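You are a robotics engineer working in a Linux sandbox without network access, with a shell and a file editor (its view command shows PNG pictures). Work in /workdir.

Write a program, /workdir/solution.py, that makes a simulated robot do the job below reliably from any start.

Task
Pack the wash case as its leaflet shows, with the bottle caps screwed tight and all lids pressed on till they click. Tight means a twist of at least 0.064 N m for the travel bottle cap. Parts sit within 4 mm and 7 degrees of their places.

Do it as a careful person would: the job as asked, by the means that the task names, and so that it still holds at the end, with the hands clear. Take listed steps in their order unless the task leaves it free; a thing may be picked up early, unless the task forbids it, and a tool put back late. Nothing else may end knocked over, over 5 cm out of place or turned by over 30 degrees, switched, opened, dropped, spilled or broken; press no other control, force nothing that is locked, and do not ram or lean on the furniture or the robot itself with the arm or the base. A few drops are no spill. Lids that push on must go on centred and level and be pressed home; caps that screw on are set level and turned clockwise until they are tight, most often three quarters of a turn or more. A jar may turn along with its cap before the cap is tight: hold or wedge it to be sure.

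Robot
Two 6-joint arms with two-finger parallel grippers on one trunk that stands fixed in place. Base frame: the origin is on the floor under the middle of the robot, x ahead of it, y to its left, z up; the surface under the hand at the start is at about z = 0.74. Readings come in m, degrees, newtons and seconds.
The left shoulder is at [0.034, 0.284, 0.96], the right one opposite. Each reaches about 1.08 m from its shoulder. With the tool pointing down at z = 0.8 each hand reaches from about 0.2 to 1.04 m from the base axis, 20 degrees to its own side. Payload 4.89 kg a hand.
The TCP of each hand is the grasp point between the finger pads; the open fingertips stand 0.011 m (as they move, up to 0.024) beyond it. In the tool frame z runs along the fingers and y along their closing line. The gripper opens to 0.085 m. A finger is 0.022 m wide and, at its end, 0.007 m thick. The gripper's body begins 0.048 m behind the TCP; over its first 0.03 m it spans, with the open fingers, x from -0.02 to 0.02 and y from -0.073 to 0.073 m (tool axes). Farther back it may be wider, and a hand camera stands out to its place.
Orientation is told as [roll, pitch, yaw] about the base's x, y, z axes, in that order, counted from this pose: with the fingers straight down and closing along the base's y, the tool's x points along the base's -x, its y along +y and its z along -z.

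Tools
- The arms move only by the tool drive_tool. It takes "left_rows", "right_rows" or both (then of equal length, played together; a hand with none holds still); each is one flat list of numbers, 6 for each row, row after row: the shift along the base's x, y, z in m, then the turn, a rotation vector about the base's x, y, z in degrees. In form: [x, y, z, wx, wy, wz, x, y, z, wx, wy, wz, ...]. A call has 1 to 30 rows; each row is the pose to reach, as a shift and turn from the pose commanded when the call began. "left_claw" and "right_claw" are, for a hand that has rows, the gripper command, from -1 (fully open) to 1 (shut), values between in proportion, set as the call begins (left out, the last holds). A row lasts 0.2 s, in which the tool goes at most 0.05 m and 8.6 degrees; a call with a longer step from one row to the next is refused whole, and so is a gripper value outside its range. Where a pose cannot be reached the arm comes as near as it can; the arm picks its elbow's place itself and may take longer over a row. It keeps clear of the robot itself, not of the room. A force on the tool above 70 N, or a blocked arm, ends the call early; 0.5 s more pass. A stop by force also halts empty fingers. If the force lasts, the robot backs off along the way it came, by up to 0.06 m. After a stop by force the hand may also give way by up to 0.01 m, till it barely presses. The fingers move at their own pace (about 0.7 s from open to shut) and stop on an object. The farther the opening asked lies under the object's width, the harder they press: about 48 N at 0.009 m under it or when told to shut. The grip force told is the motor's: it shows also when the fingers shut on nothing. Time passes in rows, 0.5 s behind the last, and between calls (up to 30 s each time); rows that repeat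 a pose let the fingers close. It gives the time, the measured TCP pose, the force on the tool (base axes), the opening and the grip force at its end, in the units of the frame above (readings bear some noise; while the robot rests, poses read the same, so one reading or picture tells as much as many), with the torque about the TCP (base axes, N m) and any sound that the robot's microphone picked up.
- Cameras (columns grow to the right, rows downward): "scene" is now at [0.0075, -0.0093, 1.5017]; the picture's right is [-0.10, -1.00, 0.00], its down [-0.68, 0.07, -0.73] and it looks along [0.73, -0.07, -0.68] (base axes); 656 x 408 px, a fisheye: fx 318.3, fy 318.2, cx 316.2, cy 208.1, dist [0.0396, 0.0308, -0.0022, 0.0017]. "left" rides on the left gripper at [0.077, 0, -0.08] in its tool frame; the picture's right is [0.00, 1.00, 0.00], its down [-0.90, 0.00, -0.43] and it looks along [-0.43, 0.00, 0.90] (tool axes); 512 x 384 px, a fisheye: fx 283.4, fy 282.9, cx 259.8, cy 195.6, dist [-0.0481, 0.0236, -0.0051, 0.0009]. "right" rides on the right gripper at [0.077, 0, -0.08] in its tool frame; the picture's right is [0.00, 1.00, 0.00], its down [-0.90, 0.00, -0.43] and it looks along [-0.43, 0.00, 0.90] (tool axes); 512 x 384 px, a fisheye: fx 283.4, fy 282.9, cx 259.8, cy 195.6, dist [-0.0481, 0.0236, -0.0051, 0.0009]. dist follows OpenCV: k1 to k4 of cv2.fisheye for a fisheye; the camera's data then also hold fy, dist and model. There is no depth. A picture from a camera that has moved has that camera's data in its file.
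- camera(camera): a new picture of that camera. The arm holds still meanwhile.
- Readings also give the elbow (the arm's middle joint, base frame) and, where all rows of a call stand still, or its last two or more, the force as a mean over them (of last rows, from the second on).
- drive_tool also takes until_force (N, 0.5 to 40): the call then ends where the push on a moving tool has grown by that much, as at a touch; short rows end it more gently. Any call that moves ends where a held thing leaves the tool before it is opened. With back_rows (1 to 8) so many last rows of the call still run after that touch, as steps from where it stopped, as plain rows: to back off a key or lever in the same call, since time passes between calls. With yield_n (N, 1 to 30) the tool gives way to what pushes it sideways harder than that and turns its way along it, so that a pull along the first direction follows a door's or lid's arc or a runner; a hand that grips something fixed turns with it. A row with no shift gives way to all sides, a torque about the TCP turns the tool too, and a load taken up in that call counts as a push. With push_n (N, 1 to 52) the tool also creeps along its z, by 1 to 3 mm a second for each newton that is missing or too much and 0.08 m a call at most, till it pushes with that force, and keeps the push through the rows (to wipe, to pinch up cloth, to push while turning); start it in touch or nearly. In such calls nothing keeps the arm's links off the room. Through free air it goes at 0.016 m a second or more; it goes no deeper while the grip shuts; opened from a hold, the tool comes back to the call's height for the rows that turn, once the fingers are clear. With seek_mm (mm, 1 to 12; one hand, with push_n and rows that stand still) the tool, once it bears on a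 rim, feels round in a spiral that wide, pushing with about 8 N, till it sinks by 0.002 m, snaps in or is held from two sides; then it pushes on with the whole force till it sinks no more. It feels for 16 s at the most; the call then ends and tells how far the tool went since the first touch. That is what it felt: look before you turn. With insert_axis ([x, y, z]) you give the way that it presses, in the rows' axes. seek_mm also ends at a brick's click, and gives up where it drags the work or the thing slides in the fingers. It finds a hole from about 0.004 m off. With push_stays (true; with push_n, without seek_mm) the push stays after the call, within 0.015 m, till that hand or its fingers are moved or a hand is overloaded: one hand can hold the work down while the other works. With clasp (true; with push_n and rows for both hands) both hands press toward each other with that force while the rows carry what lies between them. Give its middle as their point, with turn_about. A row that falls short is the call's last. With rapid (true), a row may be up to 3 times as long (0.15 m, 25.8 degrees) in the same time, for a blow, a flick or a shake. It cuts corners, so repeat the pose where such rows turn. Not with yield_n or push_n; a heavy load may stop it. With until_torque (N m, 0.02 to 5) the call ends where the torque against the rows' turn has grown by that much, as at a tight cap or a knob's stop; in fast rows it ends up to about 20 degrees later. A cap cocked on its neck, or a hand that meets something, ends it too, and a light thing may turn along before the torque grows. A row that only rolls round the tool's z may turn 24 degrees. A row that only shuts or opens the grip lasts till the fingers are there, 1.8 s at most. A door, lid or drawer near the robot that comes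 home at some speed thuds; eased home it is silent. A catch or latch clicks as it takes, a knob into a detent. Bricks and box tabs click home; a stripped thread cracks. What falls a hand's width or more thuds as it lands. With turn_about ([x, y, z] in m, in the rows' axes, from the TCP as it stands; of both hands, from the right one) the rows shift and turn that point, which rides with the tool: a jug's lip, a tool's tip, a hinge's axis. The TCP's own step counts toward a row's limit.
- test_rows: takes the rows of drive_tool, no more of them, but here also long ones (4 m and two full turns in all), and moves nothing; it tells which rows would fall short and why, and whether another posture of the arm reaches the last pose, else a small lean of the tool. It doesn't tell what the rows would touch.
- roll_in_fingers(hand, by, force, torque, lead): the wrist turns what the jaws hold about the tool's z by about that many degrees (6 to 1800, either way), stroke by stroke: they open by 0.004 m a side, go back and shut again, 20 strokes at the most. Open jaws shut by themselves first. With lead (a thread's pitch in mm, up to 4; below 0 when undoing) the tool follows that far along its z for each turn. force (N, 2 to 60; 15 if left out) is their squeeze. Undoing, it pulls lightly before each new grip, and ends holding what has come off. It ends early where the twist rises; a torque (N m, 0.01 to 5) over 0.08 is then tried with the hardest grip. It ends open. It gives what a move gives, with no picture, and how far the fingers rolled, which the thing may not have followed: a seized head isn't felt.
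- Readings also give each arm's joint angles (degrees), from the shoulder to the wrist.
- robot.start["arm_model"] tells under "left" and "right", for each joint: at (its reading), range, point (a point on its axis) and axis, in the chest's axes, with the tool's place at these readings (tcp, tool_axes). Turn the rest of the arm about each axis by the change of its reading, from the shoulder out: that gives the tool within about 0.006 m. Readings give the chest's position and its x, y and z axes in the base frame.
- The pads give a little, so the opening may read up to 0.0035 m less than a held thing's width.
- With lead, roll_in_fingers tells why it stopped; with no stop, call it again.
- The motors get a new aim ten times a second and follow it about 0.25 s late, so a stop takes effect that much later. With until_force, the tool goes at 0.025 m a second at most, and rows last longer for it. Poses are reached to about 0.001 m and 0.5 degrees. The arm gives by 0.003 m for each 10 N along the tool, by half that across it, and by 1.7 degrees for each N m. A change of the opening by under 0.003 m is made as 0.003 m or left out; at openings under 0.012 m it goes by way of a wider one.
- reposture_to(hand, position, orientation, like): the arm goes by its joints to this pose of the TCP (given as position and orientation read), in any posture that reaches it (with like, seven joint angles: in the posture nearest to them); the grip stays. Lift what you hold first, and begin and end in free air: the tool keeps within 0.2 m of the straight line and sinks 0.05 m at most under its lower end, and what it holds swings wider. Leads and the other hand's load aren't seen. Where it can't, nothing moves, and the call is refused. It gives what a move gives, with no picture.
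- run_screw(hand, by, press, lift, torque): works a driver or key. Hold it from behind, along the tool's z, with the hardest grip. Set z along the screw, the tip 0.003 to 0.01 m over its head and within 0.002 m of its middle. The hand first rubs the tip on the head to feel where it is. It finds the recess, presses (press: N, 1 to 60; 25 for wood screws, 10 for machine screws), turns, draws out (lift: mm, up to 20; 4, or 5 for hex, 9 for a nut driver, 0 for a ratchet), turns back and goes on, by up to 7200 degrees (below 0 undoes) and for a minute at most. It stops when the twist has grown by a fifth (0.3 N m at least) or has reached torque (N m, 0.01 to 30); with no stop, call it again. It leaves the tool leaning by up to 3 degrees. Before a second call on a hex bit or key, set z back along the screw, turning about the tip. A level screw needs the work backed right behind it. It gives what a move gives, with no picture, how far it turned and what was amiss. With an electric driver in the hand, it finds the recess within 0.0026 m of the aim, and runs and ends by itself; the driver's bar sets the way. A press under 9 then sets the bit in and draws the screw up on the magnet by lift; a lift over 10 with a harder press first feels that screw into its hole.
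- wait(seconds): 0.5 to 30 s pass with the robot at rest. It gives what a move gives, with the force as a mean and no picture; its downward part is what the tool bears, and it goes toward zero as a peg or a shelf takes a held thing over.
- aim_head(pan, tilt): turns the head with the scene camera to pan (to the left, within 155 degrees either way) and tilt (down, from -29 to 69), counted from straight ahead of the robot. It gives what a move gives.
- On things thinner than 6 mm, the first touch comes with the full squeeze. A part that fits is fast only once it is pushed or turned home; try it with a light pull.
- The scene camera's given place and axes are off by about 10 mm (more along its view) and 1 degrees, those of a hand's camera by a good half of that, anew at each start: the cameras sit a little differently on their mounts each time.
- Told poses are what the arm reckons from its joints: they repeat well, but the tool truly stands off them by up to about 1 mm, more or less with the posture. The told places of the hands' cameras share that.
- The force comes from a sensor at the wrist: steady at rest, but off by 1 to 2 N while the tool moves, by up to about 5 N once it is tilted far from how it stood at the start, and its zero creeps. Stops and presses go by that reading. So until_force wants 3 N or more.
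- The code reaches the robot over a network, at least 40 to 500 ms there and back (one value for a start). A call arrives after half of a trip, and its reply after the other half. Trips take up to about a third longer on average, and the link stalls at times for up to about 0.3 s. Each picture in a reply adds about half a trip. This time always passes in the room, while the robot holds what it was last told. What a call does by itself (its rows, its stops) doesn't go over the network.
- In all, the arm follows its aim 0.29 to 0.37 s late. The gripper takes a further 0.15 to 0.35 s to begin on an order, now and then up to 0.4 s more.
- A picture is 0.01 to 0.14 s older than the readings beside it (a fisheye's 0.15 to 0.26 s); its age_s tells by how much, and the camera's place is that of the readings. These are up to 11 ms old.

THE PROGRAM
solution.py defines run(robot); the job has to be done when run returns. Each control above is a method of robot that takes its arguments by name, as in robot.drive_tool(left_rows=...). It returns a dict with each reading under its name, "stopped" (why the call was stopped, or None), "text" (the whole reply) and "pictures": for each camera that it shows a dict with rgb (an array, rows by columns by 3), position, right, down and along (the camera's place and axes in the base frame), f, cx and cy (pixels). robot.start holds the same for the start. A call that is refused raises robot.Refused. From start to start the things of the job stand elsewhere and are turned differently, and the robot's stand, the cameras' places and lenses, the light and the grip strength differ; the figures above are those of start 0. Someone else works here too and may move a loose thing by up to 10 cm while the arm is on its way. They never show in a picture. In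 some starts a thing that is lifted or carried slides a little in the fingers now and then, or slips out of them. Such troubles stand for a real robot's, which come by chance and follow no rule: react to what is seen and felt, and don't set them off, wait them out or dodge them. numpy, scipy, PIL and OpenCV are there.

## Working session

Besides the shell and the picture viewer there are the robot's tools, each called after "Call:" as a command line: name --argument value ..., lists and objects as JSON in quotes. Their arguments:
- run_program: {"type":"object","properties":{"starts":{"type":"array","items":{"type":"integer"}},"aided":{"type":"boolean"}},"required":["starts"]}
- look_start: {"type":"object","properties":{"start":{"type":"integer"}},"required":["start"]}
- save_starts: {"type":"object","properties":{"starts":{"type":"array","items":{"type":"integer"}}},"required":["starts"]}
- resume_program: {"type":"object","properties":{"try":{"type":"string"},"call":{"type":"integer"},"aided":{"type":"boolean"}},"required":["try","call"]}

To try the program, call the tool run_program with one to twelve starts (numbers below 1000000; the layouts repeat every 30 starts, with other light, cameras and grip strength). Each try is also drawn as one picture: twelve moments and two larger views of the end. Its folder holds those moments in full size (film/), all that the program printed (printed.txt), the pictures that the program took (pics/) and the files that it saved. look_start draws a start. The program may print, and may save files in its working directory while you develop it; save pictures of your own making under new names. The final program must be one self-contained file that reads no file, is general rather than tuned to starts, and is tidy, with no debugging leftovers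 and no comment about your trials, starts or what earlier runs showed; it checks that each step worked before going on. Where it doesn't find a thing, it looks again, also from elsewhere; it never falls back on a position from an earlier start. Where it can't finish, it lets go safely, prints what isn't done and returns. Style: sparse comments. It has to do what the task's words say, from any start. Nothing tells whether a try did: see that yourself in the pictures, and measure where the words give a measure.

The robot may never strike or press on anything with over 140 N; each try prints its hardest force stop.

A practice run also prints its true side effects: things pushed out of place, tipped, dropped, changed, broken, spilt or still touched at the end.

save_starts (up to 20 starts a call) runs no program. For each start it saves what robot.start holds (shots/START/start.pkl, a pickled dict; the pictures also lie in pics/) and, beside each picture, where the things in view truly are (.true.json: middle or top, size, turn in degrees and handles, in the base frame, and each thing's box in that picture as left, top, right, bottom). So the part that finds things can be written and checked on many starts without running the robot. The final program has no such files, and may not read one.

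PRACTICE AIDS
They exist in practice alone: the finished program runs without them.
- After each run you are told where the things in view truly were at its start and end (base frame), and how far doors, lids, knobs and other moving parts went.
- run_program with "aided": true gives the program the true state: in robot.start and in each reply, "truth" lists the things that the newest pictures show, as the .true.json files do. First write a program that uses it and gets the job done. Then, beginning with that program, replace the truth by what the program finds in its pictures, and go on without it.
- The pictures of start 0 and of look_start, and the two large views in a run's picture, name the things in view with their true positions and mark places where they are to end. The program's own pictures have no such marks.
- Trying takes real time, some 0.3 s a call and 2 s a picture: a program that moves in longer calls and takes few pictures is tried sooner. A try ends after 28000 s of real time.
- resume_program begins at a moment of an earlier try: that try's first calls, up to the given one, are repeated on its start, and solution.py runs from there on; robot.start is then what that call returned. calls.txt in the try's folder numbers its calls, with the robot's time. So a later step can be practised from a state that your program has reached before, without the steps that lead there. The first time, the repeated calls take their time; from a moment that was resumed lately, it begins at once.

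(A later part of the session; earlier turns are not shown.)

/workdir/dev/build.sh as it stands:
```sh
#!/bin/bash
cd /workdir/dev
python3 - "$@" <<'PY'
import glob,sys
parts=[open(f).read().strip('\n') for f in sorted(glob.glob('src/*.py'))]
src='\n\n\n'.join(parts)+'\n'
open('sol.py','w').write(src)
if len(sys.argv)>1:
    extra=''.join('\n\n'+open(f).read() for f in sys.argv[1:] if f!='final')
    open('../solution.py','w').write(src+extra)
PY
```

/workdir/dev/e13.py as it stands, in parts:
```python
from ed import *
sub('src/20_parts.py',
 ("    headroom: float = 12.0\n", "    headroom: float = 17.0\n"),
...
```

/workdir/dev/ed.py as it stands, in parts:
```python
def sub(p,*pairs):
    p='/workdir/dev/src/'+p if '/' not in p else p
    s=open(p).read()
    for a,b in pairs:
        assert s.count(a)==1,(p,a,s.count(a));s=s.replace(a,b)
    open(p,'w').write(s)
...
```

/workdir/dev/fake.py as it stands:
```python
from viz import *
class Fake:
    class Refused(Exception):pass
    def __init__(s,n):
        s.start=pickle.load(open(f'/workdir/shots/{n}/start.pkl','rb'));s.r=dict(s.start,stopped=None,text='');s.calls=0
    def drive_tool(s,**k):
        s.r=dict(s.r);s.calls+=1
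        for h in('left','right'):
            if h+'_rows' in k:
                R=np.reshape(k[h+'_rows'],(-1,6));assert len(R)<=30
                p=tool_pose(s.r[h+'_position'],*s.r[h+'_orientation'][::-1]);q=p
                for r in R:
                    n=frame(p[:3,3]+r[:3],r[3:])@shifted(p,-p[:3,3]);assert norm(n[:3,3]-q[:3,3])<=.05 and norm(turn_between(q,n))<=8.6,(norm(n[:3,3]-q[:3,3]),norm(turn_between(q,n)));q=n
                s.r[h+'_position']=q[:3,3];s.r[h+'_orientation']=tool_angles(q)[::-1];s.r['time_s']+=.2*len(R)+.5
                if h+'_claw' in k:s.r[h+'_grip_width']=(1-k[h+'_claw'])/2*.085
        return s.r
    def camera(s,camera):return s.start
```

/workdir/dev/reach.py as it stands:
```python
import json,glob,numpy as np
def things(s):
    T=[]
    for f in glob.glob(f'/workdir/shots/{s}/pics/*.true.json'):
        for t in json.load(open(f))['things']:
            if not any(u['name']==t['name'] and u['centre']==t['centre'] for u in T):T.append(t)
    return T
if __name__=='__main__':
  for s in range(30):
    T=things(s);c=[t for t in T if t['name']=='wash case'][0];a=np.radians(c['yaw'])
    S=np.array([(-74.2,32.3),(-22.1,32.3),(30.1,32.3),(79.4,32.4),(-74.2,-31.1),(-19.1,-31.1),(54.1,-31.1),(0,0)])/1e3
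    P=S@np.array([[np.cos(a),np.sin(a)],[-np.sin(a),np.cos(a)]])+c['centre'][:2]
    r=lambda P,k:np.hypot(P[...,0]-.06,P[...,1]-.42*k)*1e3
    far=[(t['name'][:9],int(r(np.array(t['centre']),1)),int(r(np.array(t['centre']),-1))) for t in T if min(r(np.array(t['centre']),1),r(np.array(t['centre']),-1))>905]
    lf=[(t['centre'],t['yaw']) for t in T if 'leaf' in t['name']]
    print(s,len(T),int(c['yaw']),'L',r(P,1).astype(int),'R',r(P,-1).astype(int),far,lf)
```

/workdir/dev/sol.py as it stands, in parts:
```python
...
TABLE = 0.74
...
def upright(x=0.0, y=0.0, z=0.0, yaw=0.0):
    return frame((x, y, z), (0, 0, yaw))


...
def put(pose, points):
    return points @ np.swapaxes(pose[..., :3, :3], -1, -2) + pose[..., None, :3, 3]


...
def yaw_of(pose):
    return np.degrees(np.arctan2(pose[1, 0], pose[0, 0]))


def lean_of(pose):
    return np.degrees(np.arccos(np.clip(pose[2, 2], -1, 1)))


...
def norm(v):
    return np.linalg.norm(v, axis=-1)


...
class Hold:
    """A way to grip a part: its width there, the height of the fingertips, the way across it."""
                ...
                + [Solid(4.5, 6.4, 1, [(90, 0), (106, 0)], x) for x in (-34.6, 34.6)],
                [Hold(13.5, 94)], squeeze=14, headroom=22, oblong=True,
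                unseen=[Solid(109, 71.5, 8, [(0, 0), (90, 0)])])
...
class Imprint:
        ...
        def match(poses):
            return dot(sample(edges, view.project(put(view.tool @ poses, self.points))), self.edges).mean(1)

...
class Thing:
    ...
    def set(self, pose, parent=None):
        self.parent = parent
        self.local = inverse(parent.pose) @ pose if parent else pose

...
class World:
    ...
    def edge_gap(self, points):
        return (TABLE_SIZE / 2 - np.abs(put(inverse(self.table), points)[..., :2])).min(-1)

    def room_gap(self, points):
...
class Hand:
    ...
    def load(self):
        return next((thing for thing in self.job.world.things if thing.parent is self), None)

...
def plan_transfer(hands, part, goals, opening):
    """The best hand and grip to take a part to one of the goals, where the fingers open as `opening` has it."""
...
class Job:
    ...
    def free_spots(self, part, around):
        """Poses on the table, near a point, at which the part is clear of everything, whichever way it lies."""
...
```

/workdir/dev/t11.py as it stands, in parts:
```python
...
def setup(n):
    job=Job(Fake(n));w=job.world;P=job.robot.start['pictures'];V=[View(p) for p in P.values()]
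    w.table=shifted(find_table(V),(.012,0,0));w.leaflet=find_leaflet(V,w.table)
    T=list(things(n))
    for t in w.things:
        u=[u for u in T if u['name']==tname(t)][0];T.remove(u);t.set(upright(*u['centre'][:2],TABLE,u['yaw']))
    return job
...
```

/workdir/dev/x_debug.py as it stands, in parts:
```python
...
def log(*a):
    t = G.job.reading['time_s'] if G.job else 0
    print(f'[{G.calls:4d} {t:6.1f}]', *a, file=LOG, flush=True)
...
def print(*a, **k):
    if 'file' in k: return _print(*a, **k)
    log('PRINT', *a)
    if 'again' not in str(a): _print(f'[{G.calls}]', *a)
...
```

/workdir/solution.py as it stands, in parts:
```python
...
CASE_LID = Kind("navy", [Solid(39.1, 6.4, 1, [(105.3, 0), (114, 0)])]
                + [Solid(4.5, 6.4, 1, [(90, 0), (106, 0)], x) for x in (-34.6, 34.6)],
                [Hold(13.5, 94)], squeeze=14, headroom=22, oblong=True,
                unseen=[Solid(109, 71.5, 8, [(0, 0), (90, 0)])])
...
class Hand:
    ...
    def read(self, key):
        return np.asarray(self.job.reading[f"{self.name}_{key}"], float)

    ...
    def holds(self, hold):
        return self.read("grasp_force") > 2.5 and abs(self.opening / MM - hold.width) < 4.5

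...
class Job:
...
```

```bash
cd /workdir/dev; cp -r src src_bak6; cat > e16.py <<'EOF'
from ed import *
sub('20_parts.py',("[Hold(13.5, 94)], squeeze=14","[Hold(13.5, 94), Hold(78.5, 94, 90, cost=20)], squeeze=14"))
EOF
cat ed.py; python3 e16.py; ./build.sh; grep -n "Hold(13.5" sol.py
(timeout 280 python3 t29.py 'case lid' 12 5 10 14 15 16 17 20 22 24 26 > /tmp/a.txt &  timeout 280 python3 t29.py 'soap' 8 $(seq 0 14) > /tmp/b.txt; wait); cat /tmp/a.txt /tmp/b.txt
```

```text
def sub(p,*pairs):
    p='/workdir/dev/src/'+p if '/' not in p else p
    s=open(p).read()
    for a,b in pairs:
        assert s.count(a)==1,(p,a,s.count(a));s=s.replace(a,b)
    open(p,'w').write(s)
def between(p,a,b,new):
    p='/workdir/dev/src/'+p if '/' not in p else p
    s=open(p).read();assert s.count(a)==1,(a,s.count(a));i=s.index(a);j=s.index(b,i+1) if b else len(s)
    open(p,'w').write(s[:i]+new+s[j:])
217:                [Hold(13.5, 94), Hold(78.5, 94, 90, cost=20)], squeeze=14, headroom=22, oblong=True,
5  | wash case lid: r1/24 r1/24 r1/12 r0/6 r0/6 r0/6 r0/6 - - - - - 1
10  | wash case lid: r1/24 r1/24 r1/24 r0/18 r0/18 r0/18 r0/18 r0/18 - - - r0/24 2
14  | wash case lid: - r1/24 r1/24 r0/42 r0/42 r0/42 - - - - - - 2
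15  | wash case lid: r0/48 r0/48 r0/24 r0/12 - r0/6 r0/6 r0/6 - - - r0/18 1
16  | wash case lid: - r1/12 r0/18 r0/0 r0/0 r0/0 - - - - - - 0
17  | wash case lid: r1/24 r1/18 r0/24 r0/12 r0/12 r0/12 r0/12 - - - - - 1
20  | wash case lid: r0/30 r0/18 - - - r0/0 r0/0 r0/0 r0/0 r0/0 r0/0 r0/18 1
22  | wash case lid: r0/36 r0/30 r0/6 r0/0 r0/0 r0/0 r0/0 r0/0 - - - r0/12 1
24  | wash case lid: r0/0 r0/0 r0/0 r0/24 r0/48 r0/12 - - - - r0/0 r0/0 1
26  | wash case lid: r0/30 r0/30 r0/18 r0/6 - - r0/0 r0/0 r0/0 r0/0 r0/12 r0/24 1
0  | soap dish: - - l1/6 r2/6 - r2/6 r1/6 r1/6 | soap: r0/0 r0/0 - r0/0 r0/0 l0/48 r0/24 r0/24 | soap dish lid: r2/0 r2/0 r1/0 r1/0 - - - - 7
1  | soap dish: - - r1/6 r2/6 - r2/6 r2/6 - | soap: r0/0 r0/0 r0/0 - - - r0/0 sr1/0 | soap dish lid: r2/12 r1/0 r1/0 - - - r2/0 r1/0 8
2  | soap dish: r2/0 l2/18 l1/0 l1/0 l1/0 - - sl4/24 | soap: l0/6 l0/0 l0/0 l0/0 l0/0 l0/24 - l0/0 | soap dish lid: r1/0 r2/0 r1/0 r2/0 r2/0 - - - 8
3  | soap dish: l2/6 l2/6 l2/6 - - - r2/6 l2/6 | soap: r0/0 r0/0 r0/0 r0/0 r0/0 r0/0 r0/12 r0/0 | soap dish lid: r1/0 r1/0 r1/0 r1/0 - r1/0 r1/0 r1/0 8
4  | soap dish: r2/6 - - r2/6 r2/6 r2/6 r2/6 l1/36 | soap: r0/12 r0/0 r0/0 r0/0 r0/0 r0/0 r0/0 sr1/0 | soap dish lid: r2/0 r2/6 - - r2/0 r2/6 r2/6 r2/12 8
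5  | soap dish: r1/6 l2/6 l2/6 l2/6 l2/6 l2/6 r2/6 r2/6 | soap: sr1/6 l0/36 r0/0 l0/0 r0/0 r0/0 r0/0 r0/0 | soap dish lid: r1/0 r1/0 r1/0 r1/0 r1/0 r1/0 r2/0 r2/0 11
6  | soap dish: - - r1/6 - - - r1/6 - | soap: r0/18 sr1/0 l0/0 - - - r0/0 r0/0 | soap dish lid: r1/0 r1/0 r1/0 r2/0 r1/0 sr5/0 sr5/0 r1/0 9
7  | soap dish: - - r2/6 r2/6 r1/6 r1/6 r1/0 - | soap: r0/0 r0/0 r0/0 r0/0 r0/0 r0/0 r0/0 NONE[0.72, -0.37]y-89 | soap dish lid: r1/0 r1/0 r2/6 r1/0 r1/0 r1/0 r1/0 r1/0 9
8  | soap dish: r1/6 r2/6 r2/6 - - r1/6 r1/6 r1/6 | soap: r0/0 r0/0 sr1/0 r0/0 r0/0 sr1/0 l0/36 sr1/0 | soap dish lid: - l1/24 r1/0 r1/0 r1/0 r1/0 r1/0 - 9
9  | soap dish: - r2/6 l2/6 - - - r2/6 - | soap: r0/24 r0/12 r0/0 r0/0 r0/0 r0/0 r0/0 r0/30 | soap dish lid: sr2/24 sr5/0 r1/0 r1/0 r1/0 r2/0 r1/0 r1/0 10
10  | soap dish: l1/6 l2/6 l2/6 - - - l2/6 r2/6 | soap: r0/12 r0/12 l0/0 l0/0 l0/0 r0/12 r0/12 r0/24 | soap dish lid: sr5/0 r1/6 l1/0 - - - r1/6 r2/6 9
11  | soap dish: r1/6 l2/6 l2/6 r1/6 r1/6 r1/6 r2/12 r1/36 | soap: r0/12 r0/0 r0/0 r0/0 r0/0 r0/42 r0/30 r0/0 | soap dish lid: r2/0 r2/0 r2/0 - - - r2/0 r2/0 10
12  | soap dish: - - r1/6 r1/6 r1/6 r1/6 r1/6 - | soap: r0/0 r0/0 r0/18 r0/0 r0/0 r0/0 r0/0 r0/0 | soap dish lid: r2/0 r2/0 r2/0 r2/0 r2/0 r2/0 r2/0 r2/0 9
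13  | soap dish: r1/6 l1/0 l1/0 r1/6 - r2/6 - - | soap: - - r0/0 r0/0 r0/0 r0/0 r0/0 - | soap dish lid: - - r1/0 r1/0 r2/0 r1/0 r1/0 - 7
14  | soap dish: - - l1/0 l1/0 l2/0 l2/0 l1/0 l2/0 | soap: r0/6 r0/6 r0/6 r0/6 r0/6 - - r0/6 | soap dish lid: r2/0 r2/0 r2/0 - - - r2/0 r2/0 7
```

```bash
cd /workdir/dev; (timeout 570 python3 t29.py 'soap' 8 $(seq 15 29) > /tmp/a.txt ; timeout 400 python3 t29.py 'bottle|tube|pot' 6 $(seq 0 9) > /tmp/c.txt) & timeout 560 python3 t29.py 'bottle|tube|pot' 6 $(seq 10 29) > /tmp/b.txt; wait; for f in a b c; do wc -l /tmp/$f.txt; python3 - <<EOF
import re
for l in open('/tmp/$f.txt'):
    n=l.split()[0]
    for seg in l.split('|')[1:]:
        if 'NONE' in seg: print(n,seg.strip())
EOF
done
```

```text
15 /tmp/a.txt
25 soap: r0/6 r0/12 r0/6 sr1/0 r0/0 - NONE[0.9, -0.22]y-49 r0/6
20 /tmp/b.txt
12 shampoo bottle's cap: - r0/12 r0/6 r0/6 r0/6 NONE[0.97, -0.24]y133
14 night cream pot's lid: NONE[1.19, 0.44]y132 NONE[1.14, 0.52]y132 l0/24 l0/12 l0/18 NONE[1.11, 0.4]y132 22
17 shampoo bottle's cap: NONE[1.16, 0.28]y39 NONE[1.1, 0.37]y39 l0/24 l0/24 l0/24 NONE[1.1, 0.22]y39
20 shower gel bottle: NONE[1.14, 0.38]y-116 NONE[1.13, 0.47]y-116 l0/24 l0/18 - -
24 shampoo bottle: r0/24 r0/12 - r0/0 - NONE[1.0, -0.5]y-19
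24 conditioner bottle's cap: r0/48 r0/30 r0/6 r0/0 NONE[0.99, -0.49]y-127 NONE[1.07, -0.53]y-127
28 conditioner bottle's cap: l0/24 l0/42 l0/42 NONE[0.64, 0.39]y78 l0/6 -
10 /tmp/c.txt
0 conditioner bottle's cap: NONE[1.07, 0.27]y-97 l0/18 l0/12 l0/0 l0/0 -
```

```bash
cd /workdir/dev; grep -n "######## pack soap$\|######## pack soap " /workdir/runs/046_start189/log.txt; awk '/######## pack soap cpu/,/######## pack soap dish lid/' /workdir/runs/046_start189/log.txt | cut -c1-220; python3 - <<'EOF'
import pickle
for u in pickle.load(open('/workdir/runs/046_start189/end_truth.pkl','rb')):
    if 'soap' in u['name'] or 'case' in u['name']: print(u)
EOF
```

```text
625:[ 386 1002.2] ######## pack soap dish cpu 39
670:[ 413 1069.2] ######## pack soap cpu 42
711:[ 437 1131.9] ######## pack soap dish lid cpu 45
[ 413 1069.2] ######## pack soap cpu 42
[ 413 1069.2] == find wash case soap
[ 414 1069.2]   l n18 d[-373.3   182.2   143.68] w[  0.03  -0.03 -13.97]  -> p [ 419.8  269.8 1030.1] o [ 0.  -0.1 -0.2] F [ 1.3  0.1 -0.8] T [0.0, 0.16, -0.01] g78.7/0 
[ 415 1074.9]   r n24 d[ 341.02  349.29 -147.54] w[ -0.02   0.07 -91.37] t_claw=-0.788 -> p [760.5  79.5 882.2] o [  0.2   0.  -91.3] F [ 0.   0.3 -0.3] T [-0.07, -0.01, 0.03] g76.5/0 
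[ 416 1081.4] picture right
[ 416 1081.4]    fit wash case give6 102/106=0.92 move [ 0.24 -0.12  0.  ] [ 0.    0.   -0.08]
[ 416 1081.4]    errs wash case:[ 0.16  0.32 -0.   -0.26]
[ 416 1081.4]    fit soap dish give0.7 49/61=0.74 move [-0.36  0.28  0.  ] [0.   0.   0.12]
[ 416 1081.4] == pick soap right Hold(width=62, tips=11, yaw=90, aside=0.0, cost=0.0) lean 0 rest 0 cost 0.0
[ 417 1081.4]   r n24 d[ -49.66 -304.12    0.07] w[ -0.07   0.03 131.46] t_claw=-0.788 -> p [ 711.1 -225.   882.8] o [ 0.2 -0.3 40. ] F [-0.1  0.4  0.1] T [-0.09, 0.0, 0.02] g76.5/0 
[ 418 1088.2] picture right
[ 418 1088.2]    errs wash case:[ 0.16  0.32 -0.   -0.26]
[ 419 1088.2]   r n1 d[-0.19  0.11  0.  ] w[-0.1   0.03  0.19]  -> p [ 711.1 -225.   882.8] o [-0.1  0.2 40.5] F [-0.5  0.3 -0.1] T [-0.08, -0.08, 0.01] g76.5/0 
[ 420 1090.2]   r n21 d[ -0.05   0.09 -92.19] w[ 0.06 -0.03 -0.07] _force=7 -> p [ 710.7 -224.7  790.4] o [-0.1  0.2 40.5] F [-0.2 -0.1  0.3] T [-0.01, -0.04, 0.03] g76.5/0 
[ 421 1095.5] picture right
[ 421 1095.5]    errs wash case:[ 0.16  0.32 -0.   -0.26]
[ 422 1095.5]   r n1 d[-0.14 -0.05  0.  ] w[ 0.06 -0.03 -0.32]  -> p [ 710.7 -224.9  790.5] o [ 0.2 -0.3 40. ] F [-0.6 -0.3 -0.2] T [0.01, -0.09, 0.03] g76.5/0 
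[ 423 1097.6]   r n7 d[  0.01   0.04 -20.91] w[-0.1   0.03  0.01] _force=7 -> p [ 710.9 -224.5  769.4] o [ 0.2 -0.3 40. ] F [-0.1  0.6  0. ] T [-0.11, -0.02, 0.03] g76.5/0 
[ 424 1100.2] picture right
[ 424 1100.2]    errs wash case:[ 0.16  0.32 -0.   -0.26]
[ 425 1100.2]   r n5 d[0. 0. 0.] w[0. 0. 0.] t_claw=-0.353 -> p [ 710.8 -224.4  769.7] o [-0.1  0.2 40. ] F [-0.5  0.  -0.1] T [-0.03, -0.07, 0.03] g62.1/21 
[ 426 1103.8] picture right
[ 426 1103.8] == place right
[ 427 1103.8]   r n30 d[ 19.89 308.71  61.73] w[-0.26  0.01 37.92]  -> p [730.7  83.7 831.1] o [-0.3  0.  77.9] F [-0.1  0.1 -0.1] T [-0.06, -0.02, 0.01] g62.1/21 
[ 428 1112.2]   r n5 d[30.13 -4.96  1.53] w[-0.07 -0.03 10.5 ]  -> p [760.7  79.4 832.6] o [-0.2  0.1 88.1] F [-0.8  0.1 -1.1] T [-0.06, -0.11, 0.02] g62.1/21 
[ 429 1114.4] picture right
[ 429 1114.4]    fit wash case give6 73/97=0.72 move [ 0.41 -0.56  0.  ] [0.   0.   0.62]
[ 429 1114.4]    errs wash case:[ 0.57 -0.24 -0.    0.36] soap:[-0.2   0.91 -0.1  -0.65]
[ 429 1114.4]    fit soap dish give0.7 10/20=0.40 move [-0.11 -0.23  0.  ] [ 0.    0.   -0.08]
[ 430 1114.4]   r n1 d[ 0.1  -1.23  0.  ] w[-0.03  0.03  0.72]  -> p [761.4  78.1 832.3] o [-0.2  0.1 89.2] F [-0.6  0.7 -0.6] T [-0.12, -0.09, 0.02] g62.1/21 
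[ 431 1117.5]   r n5 d[ -0.16  -0.05 -13.89] w[-0.03  0.03 -0.04] _force=6 -> p [761.4  78.3 818.7] o [-0.2  0.1 89.2] F [-0.2  0.4 -0.4] T [-0.09, -0.04, 0.03] g62.1/21 
[ 432 1119.6]   r n2 d[-0.16 -0.11 -1.5 ] w[-0.03  0.03 -0.04]  -> p [760.6  78.2 817.7] o [-0.2  0.1 89.2] F [-0.6  0.3 -0.7] T [-0.08, -0.08, 0.03] g62.1/21 
[ 433 1121.2]   r n8 d[ 0.08 -0.08 -6.15] w[-0.03  0.03 -0.04]  -> p [760.7  78.2 811.3] o [-0.2  0.1 89.2] F [-0.2  0.3 -0.1] T [-0.07, -0.02, 0.02] g62.1/21 
[ 434 1124.0]   r n11 d[  0.    0.  -13.5] w[-0. -0. -0.] _force=5 -> p [760.6  77.2 803.7] o [-0.1  0.1 89.2] F [-0.4  0.1  2.2] T [-0.07, 0.17, 0.04] g62.1/20 stopped in row 10 (right hand): the force on the tool chang
[ 434 1126.9]    LOWER soap straight felt [0.4 0.  0.6] height -0.5
[ 435 1126.9]   r n5 d[0. 0. 0.] w[0. 0. 0.] t_claw=-0.565 -> p [760.6  77.3 803.6] o [ 0.   0.6 89.2] F [-0.1  0.5 -0.1] T [-0.11, 0.0, 0.02] g67.2/0 
[ 436 1129.4]   r n7 d[ 0.    0.   81.58] w[0. 0. 0.]  -> p [760.5  77.8 885. ] o [ 0.   0.6 89.2] F [-0.3  0.4 -0.4] T [-0.09, -0.03, 0.0] g67.2/0 
[ 437 1131.9] picture right
[ 437 1131.9]    fit wash case give6 120/122=0.94 move [0.06 0.58 0.  ] [ 0.   0.  -0.6]
[ 437 1131.9]    errs wash case:[ 0.64  0.35 -0.   -0.24] soap:[ 1.32  2.57 -0.   -0.29]
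[ 437 1131.9]    fit soap give0.7 80/90=0.84 move [-0.64 -1.29  0.  ] [0.   0.   0.06]
[ 437 1131.9] ######## pack soap dish lid cpu 45
{'name': 'wash case', 'centre': [0.814, 0.047, 0.757], 'size': [0.218, 0.143, 0.034], 'yaw': 179.0, 'tilt': 0, 'foot_top_z': [0.74, 0.774]}
{'name': 'travel soap dish', 'centre': [0.761, 0.079, 0.775], 'size': [0.08, 0.056, 0.019], 'yaw': 179.0, 'tilt': 0, 'foot_top_z': [0.766, 0.785]}
{'name': 'guest soap', 'centre': [0.76, 0.076, 0.783], 'size': [0.062, 0.038, 0.024], 'yaw': -1.0, 'tilt': 0, 'foot_top_z': [0.771, 0.795]}
{'name': 'soap dish lid', 'centre': [0.761, 0.079, 0.789], 'size': [0.08, 0.056, 0.022], 'yaw': 179.0, 'tilt': 0, 'foot_top_z': [0.778, 0.8]}
{'name': 'wash case lid', 'centre': [0.814, 0.047, 0.821], 'size': [0.218, 0.143, 0.114], 'yaw': 179.0, 'tilt': 0, 'foot_top_z': [0.764, 0.878]}
```

```bash
cd /workdir/dev; python3 - <<'EOF'
import pickle,glob,numpy as np
out=[]
for f in sorted(glob.glob('/workdir/runs/*/end_truth.pkl')):
    T={u['name']:u for u in pickle.load(open(f,'rb'))}
    if 'guest soap' in T and 'travel soap dish' in T:
        s,d=T['guest soap'],T['travel soap dish']
        e=(np.array(s['centre'])-d['centre'])*1e3
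        if abs(e[2]-8)<1.5 and np.hypot(*e[:2])<10: out.append((round(np.hypot(*e[:2]),1),f.split('/')[-2],(s['yaw']-d['yaw']+90)%180-90))
print(len(out));print(sorted(out)[::-1][:12]);print(np.percentile([o[0] for o in out],[50,90]))
EOF
grep -ho "[a-z' ]* has moved" /workdir/runs/0*/log.txt /workdir/runs/04[12]*/printed.txt | sort | uniq -c | sort -rn
```

```text
68
[(np.float64(3.2), '046_start189', 0.0), (np.float64(3.2), '035_start9', 0.0), (np.float64(2.2), '040_start120', 0.0), (np.float64(2.2), '035_start10', -1.0), (np.float64(2.2), '034_start9', 0.0), (np.float64(2.2), '034_start6', 1.0), (np.float64(2.2), '020_start2', 1.0), (np.float64(2.0), '039_start133', 1.0), (np.float64(2.0), '037_start19', 2.0), (np.float64(2.0), '035_start7', -1.0), (np.float64(2.0), '034_start8', 1.0), (np.float64(2.0), '033_start28', 0.0)]
[1.   2.06]
     10  the shampoo bottle's cap has moved
      9  the conditioner bottle's cap has moved
      8  the wash case has moved
      6  the day cream pot has moved
      5  the soap dish has moved
      3  the soap dish lid has moved
      3  the shower gel bottle's cap has moved
      3  the shampoo bottle has moved
      2 the day cream pot has moved
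      2 the conditioner bottle's cap has moved
      2  the wash case lid has moved
      2  the soap has moved
      2  the night cream pot has moved
      2  the day cream pot's lid has moved
      1 the wash case has moved
      1 the soap dish lid has moved
      1 the shower gel bottle's cap has moved
      1 the night cream pot's lid has moved
      1 the day cream pot's lid has moved
```

```bash
cd /workdir/dev; cat > t30.py <<'EOF'
import pickle,glob,re,numpy as np,os
from reach import things
for f in sorted(glob.glob('/workdir/runs/0[34]*/log.txt')):
    d=os.path.dirname(f);n=int(d.split('start')[-1]) if 'start' in d else None
    if n is None: continue
    for l in open(f):
        m=re.match(r'\[ *(\d+) .*PRINT the (.*) has moved',l)
        if not m: continue
        c=int(m.group(1));name=m.group(2)
        p=[q for q in sorted(glob.glob(d+'/v/*.pkl')) if int(q[-8:-4])<=c]
        if not p: continue
        T=pickle.load(open(p[-1],'rb'))['truth']
        if not T: continue
        tn='travel bottle cap' if name.endswith('cap') else 'cream pot lid' if name.endswith("pot's lid") else {'soap':'guest soap','soap dish':'travel soap dish'}.get(name,name)
        S=[u for u in things(n%30) if u['name']==tn];N=[u for u in T if u['name']==tn and u['foot_top_z'][0]<0.745]
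        for u in N:
            s=min(S,key=lambda s:np.linalg.norm(np.subtract(s['centre'],u['centre'])))
            e=np.subtract(u['centre'],s['centre'])[:2]*1e3
            if np.hypot(*e)>10: print(os.path.basename(d),c,name,s['centre'][:2],'->',u['centre'][:2],f'{np.hypot(*e):.0f}mm dir {np.degrees(np.arctan2(e[1],e[0])):.0f} dyaw {u["yaw"]-s["yaw"]:.0f}')
EOF
python3 t30.py
```

```text
030_start3 475 night cream pot [0.623, 0.194] -> [0.689, 0.143] 83mm dir -38 dyaw 3
031_start25 396 day cream pot [0.615, 0.04] -> [0.648, 0.128] 94mm dir 69 dyaw -1
031_start26 245 shampoo bottle [0.929, 0.272] -> [0.717, 0.311] 216mm dir 170 dyaw 103
031_start26 256 shampoo bottle [0.929, 0.272] -> [0.717, 0.311] 216mm dir 170 dyaw 103
031_start26 267 shampoo bottle [0.929, 0.272] -> [0.717, 0.311] 216mm dir 170 dyaw 103
031_start5 101 shampoo bottle's cap [0.823, 0.255] -> [0.759, 0.278] 68mm dir 160 dyaw -144
033_start22 404 soap dish [0.716, -0.346] -> [0.649, -0.39] 80mm dir -147 dyaw 2
033_start27 106 shampoo bottle's cap [0.948, 0.402] -> [1.007, 0.478] 96mm dir 52 dyaw 3
033_start29 102 shampoo bottle's cap [0.843, 0.293] -> [0.876, 0.335] 53mm dir 52 dyaw 0
033_start29 246 wash case [0.778, 0.144] -> [0.778, 0.131] 13mm dir -90 dyaw 7
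033_start29 248 wash case [0.778, 0.144] -> [0.793, 0.123] 26mm dir -54 dyaw 11
033_start3 399 soap dish [0.626, -0.11] -> [0.685, -0.044] 89mm dir 48 dyaw -1
034_start0 513 soap dish lid [0.641, -0.458] -> [0.693, -0.458] 52mm dir 0 dyaw 2
035_start12 361 conditioner bottle's cap [0.626, 0.186] -> [0.674, 0.158] 56mm dir -30 dyaw -24
035_start12 371 conditioner bottle's cap [0.626, 0.186] -> [0.674, 0.158] 56mm dir -30 dyaw -24
035_start12 379 conditioner bottle's cap [0.626, 0.186] -> [0.674, 0.158] 56mm dir -30 dyaw -24
035_start12 387 conditioner bottle's cap [0.626, 0.186] -> [0.674, 0.158] 56mm dir -30 dyaw -24
035_start13 255 conditioner bottle's cap [0.614, 0.397] -> [0.695, 0.406] 81mm dir 6 dyaw 11
035_start16 149 shampoo bottle's cap [0.905, 0.407] -> [0.949, 0.331] 88mm dir -60 dyaw -3
035_start18 167 shampoo bottle's cap [0.668, 0.304] -> [0.603, 0.366] 90mm dir 136 dyaw 3
035_start4 190 shampoo bottle's cap [0.905, 0.086] -> [0.937, 0.155] 76mm dir 65 dyaw -14
037_start10 653 soap dish lid [0.679, -0.293] -> [0.723, -0.337] 62mm dir -45 dyaw -2
037_start14 551 soap dish [0.756, -0.057] -> [0.759, 0.033] 90mm dir 88 dyaw -1
037_start15 243 shampoo bottle's cap [0.906, 0.143] -> [0.863, 0.107] 56mm dir -140 dyaw -1
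037_start16 258 shampoo bottle's cap [0.905, 0.407] -> [0.668, 0.353] 243mm dir -167 dyaw -120
037_start23 158 shower gel bottle's cap [0.75, 0.095] -> [0.756, 0.154] 59mm dir 84 dyaw 0
039_start131 144 shower gel bottle's cap [0.909, 0.351] -> [0.812, 0.347] 97mm dir -178 dyaw 4
039_start135 158 shower gel bottle's cap [0.906, 0.143] -> [0.938, 0.092] 60mm dir -58 dyaw -2
039_start136 259 day cream pot [0.823, 0.379] -> [0.887, 0.37] 65mm dir -8 dyaw 1
039_start137 285 day cream pot [0.789, 0.422] -> [0.775, 0.09] 332mm dir -92 dyaw 0
039_start138 75 wash case [0.782, 0.0] -> [0.772, -0.046] 47mm dir -102 dyaw -7
040_start123 383 day cream pot [0.647, 0.023] -> [0.69, 0.11] 97mm dir 64 dyaw 3
040_start139 474 wash case lid [0.857, -0.19] -> [0.801, -0.238] 74mm dir -139 dyaw 0
040_start143 198 conditioner bottle's cap [0.637, -0.017] -> [0.63, -0.084] 67mm dir -96 dyaw -4
046_start150 275 day cream pot [0.904, -0.062] -> [0.917, -0.112] 52mm dir -75 dyaw -2
046_start160 94 wash case [0.858, 0.086] -> [0.863, 0.066] 21mm dir -76 dyaw 4
046_start194 498 wash case lid [0.95, -0.3] -> [1.047, -0.28] 99mm dir 12 dyaw 0
046_start195 463 soap dish [0.655, -0.114] -> [0.711, -0.124] 57mm dir -10 dyaw 0
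046_start2024 214 conditioner bottle's cap [0.943, 0.566] -> [0.856, 0.588] 90mm dir 166 dyaw -2
```

```bash
cd /workdir/dev; cat > t31.py <<'EOF'
from t11 import *
n=int(sys.argv[1]);job=setup(n);w=job.world
print('table',w.table[:2,3].round(3),round(yaw_of(w.table),1),'leaflet',w.leaflet[:2,3].round(3),round(yaw_of(w.leaflet),1))
for t in job.parts: t.set(t.home,t.host)
job.parts[-1].set(upright(.8,-.35,TABLE))
for name in sys.argv[2:]:
    part=[p for p in job.parts if p.name==name][0]
    print(name);ys=np.arange(.58,-.56,-.04);print('     ',' '.join(f'{y*100:3.0f}' for y in ys))
    for x in np.arange(1.2,.99,-.025):
        s=''
        for y in ys:
            part.set(upright(x,y,TABLE));pts=put(part.pose,part.kind.skin)
            if w.edge_gap(pts).min()<0 or w.room_gap(pts).min()<0.005: s+='   .';continue
            spots=job.free_spots(part,(w.table@upright(-0.18,-0.1 if y<0 else 0.15))[:3,3])[:24]
            p=plan_transfer(job.hands,part,spots,wide)
            s+='   X' if p is None else f'{180-lean_of(p[1].grasp):4.0f}'
        print(f'{x:.3f}',s[1:],flush=True)
    part.set(part.home,part.host)
EOF
timeout 560 python3 t31.py 17 "shampoo bottle's cap" "shampoo bottle" > /tmp/a.txt & timeout 560 python3 t31.py 14 "day cream pot's lid" "day cream pot" > /tmp/b.txt; wait; cat /tmp/a.txt /tmp/b.txt
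```

```text
table [ 0.928 -0.042] 0.0 leaflet [ 1.044 -0.026] 0.0
shampoo bottle's cap
       58  54  50  46  42  38  34  30  26  22  18  14  10   6   2  -2  -6 -10 -14 -18 -22 -26 -30 -34 -38 -42 -46 -50 -54
1.200   .   .   .   X   X   X   X   X   X   X   .   .   .   .   .   .   .   .   .   .   .   X   X   X   X   X   X   X   X
1.175   .   .   .   X   X   X   X   X   X   X   .   .   .   .   .   .   .   .   .   .   .   X   X   X   X   X   X   X   X
1.150   .   .   .   X   X   X   X   X   X   X   .   .   .   .   .   .   .   .   .   .   .   X   X   X   X   X   X   X   X
1.125   .   .   .   X   X   X   X   X   X   X   .   .   .   .   .   .   .   .   .   .   .   X   X   X   X   X   X  48  48
1.100   .   .   .   X   X  48  42  48  42   X   .   .   .   .   .   .   .   .   .   .   .   X  36   X  36  36  36  36  42
1.075   .   .   .   X  48  42  36  36  36   X   .   .   .   .   .   .   .   .   .   .   .   X  30  30  30  30  30  30  30
1.050   .   .   .  48  42  36  30  30  30  30   .   .   .   .   .   .   .   .   .   .   .  36  24  24  24  24  24  24  24
1.025   .   .   .  48  36  30  24  24  24  24   .   .   .   .   .   .   .   .   .   .   .  24  18  18  18  18  18  18  18
1.000   .   .   .  48  36  30  18  18  18  18  18  24  24  30  36   X  30  24  24  18  18  18  12  12  12  12  12  12  12
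shampoo bottle
       58  54  50  46  42  38  34  30  26  22  18  14  10   6   2  -2  -6 -10 -14 -18 -22 -26 -30 -34 -38 -42 -46 -50 -54
1.200   .   .   .   X   X   X   X   X   X   X   .   .   .   .   .   .   .   .   .   .   .   X   X   X   X   X   X   X   X
1.175   .   .   .   X   X   X   X   X   X   X   .   .   .   .   .   .   .   .   .   .   .   X   X   X   X   X   X   X   X
1.150   .   .   .   X   X   X   X   X   X   X   .   .   .   .   .   .   .   .   .   .   .   X   X   X   X   X   X   X   X
1.125   .   .   .   X   X   X  48  48  48   X   .   .   .   .   .   .   .   .   .   .   .   X  48  48  48  48  48  48  48
1.100   .   .   .   X   X  48  42  48  48  42   .   .   .   .   .   .   .   .   .   .   .   X  42  36  36  36  36  36  42
1.075   .   .   .   X  48  42  36  36  36  36   .   .   .   .   .   .   .   .   .   .   .  42  30  30  30  30  30  30  30
1.050   .   .   .  48  42  36  30  30  30  30   .   .   .   .   .   .   .   .   .   .   .  30  24  24  24  24  24  24  24
1.025   .   .   .  48  36  30  24  24  24  24   .   .   .   .   .   .   .   .   .   .   .  24  18  18  18  18  18  18  18
1.000   .   .   .  48  36  30  18  18  18  18  18  24  24  30  30  30  30  24  24  18  18  18  12  12  12  12  12  12  12
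table [0.972 0.118] 0.3 leaflet [1.044 0.16 ] -7.2
day cream pot's lid
       58  54  50  46  42  38  34  30  26  22  18  14  10   6   2  -2  -6 -10 -14 -18 -22 -26 -30 -34 -38 -42 -46 -50 -54
1.200   X   X   X   X   X   X   .   .   .   .   .   .   .   .   .   .   .   X   X   X   X   X   X   X   X   .   .   .   .
1.175   X   X   X   X   X   .   .   .   .   .   .   .   .   .   .   .   .   X   X   X   X   X   X   X   X   .   .   .   .
1.150   X   X   X   X   X   .   .   .   .   .   .   .   .   .   .   .   .   X   X   X   X   X   X   X   X   .   .   .   .
1.125   X   X  48  48   X   .   .   .   .   .   .   .   .   .   .   .   .   X   X   X   X   X   X   X   X   .   .   .   .
1.100   X  42  42  42  36   .   .   .   .   .   .   .   .   .   .   .   .   X   X   X   X   X   X   X  36   .   .   .   .
1.075  42  36  36  36  30   .   .   .   .   .   .   .   .   .   .   .   .   X   X   X  36  30  30  30  30   .   .   .   .
1.050  36  30  30  24  24   .   .   .   .   .   .   .   .   .   .   .   .  36  36  30  30  30  24  24  24   .   .   .   .
1.025  30  24  24  18  18  18  18  18  18  24   .   .   .   .   .   .   .  30  30  24  24  24  18  18  18   .   .   .   .
1.000  30  24  18  12  12  12  12  12  18  18  18  18   X   X   .   .   .  24  24  18  18  18  12  12  12   .   .   .   .
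day cream pot
       58  54  50  46  42  38  34  30  26  22  18  14  10   6   2  -2  -6 -10 -14 -18 -22 -26 -30 -34 -38 -42 -46 -50 -54
1.200   X   X   X   X   X   X   .   .   .   .   .   .   .   .   .   .   .   X   X   X   X   X   X   X   X   .   .   .   .
1.175   X   X   X   X   X   .   .   .   .   .   .   .   .   .   .   .   .   X   X   X   X   X   X   X   X   .   .   .   .
1.150   X   X   X   X   X   .   .   .   .   .   .   .   .   .   .   .   .   X   X   X   X   X   X   X   X   .   .   .   .
1.125   X   X  48  48  48   .   .   .   .   .   .   .   .   .   .   .   .   X   X   X   X   X   X   X   X   .   .   .   .
1.100   X  42  42  42  36   .   .   .   .   .   .   .   .   .   .   .   .   X   X   X   X   X  36  36  36   .   .   .   .
1.075  42  36  36  36  30   .   .   .   .   .   .   .   .   .   .   .   .   X   X  36  36  30  30  30  30   .   .   .   .
1.050  36  30  30  24  24   .   .   .   .   .   .   .   .   .   .   .   .  36  36  30  30  30  24  24  24   .   .   .   .
1.025  30  24  24  18  18  18  18  18  18  24   .   .   .   .   .   .   .  30  30  24  24  24  18  18  18   .   .   .   .
1.000  30  24  18  12  12  12  12  12  18  18  24  18   X   X   X   .   .  24  24  18  18  18  12  12  12   .   .   .   .
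```

```bash
cd /workdir/dev; cat > x_lid.py <<'EOF'
del CASE_LID.holds[0]
_pack0 = Job.pack
def _only_lid(job, part):
    if part.kind is not CASE_LID: return
    k = int(abs(job.robot.start['left_position'][0]) * 1e4) % 3
    least = (0, 18, 30)[k]
    _grips = grips
    globals()['grips'] = lambda part, hold, tilt: _grips(part, hold, tilt) if abs(tilt) >= least or part.fallen else iter(())
    _pack0(job, part)
Job.pack = _only_lid
EOF
./build.sh x_debug.py x_lid.py; python3 -c "import ast;ast.parse(open('/workdir/solution.py').read())"
```

```text
(no output)
```

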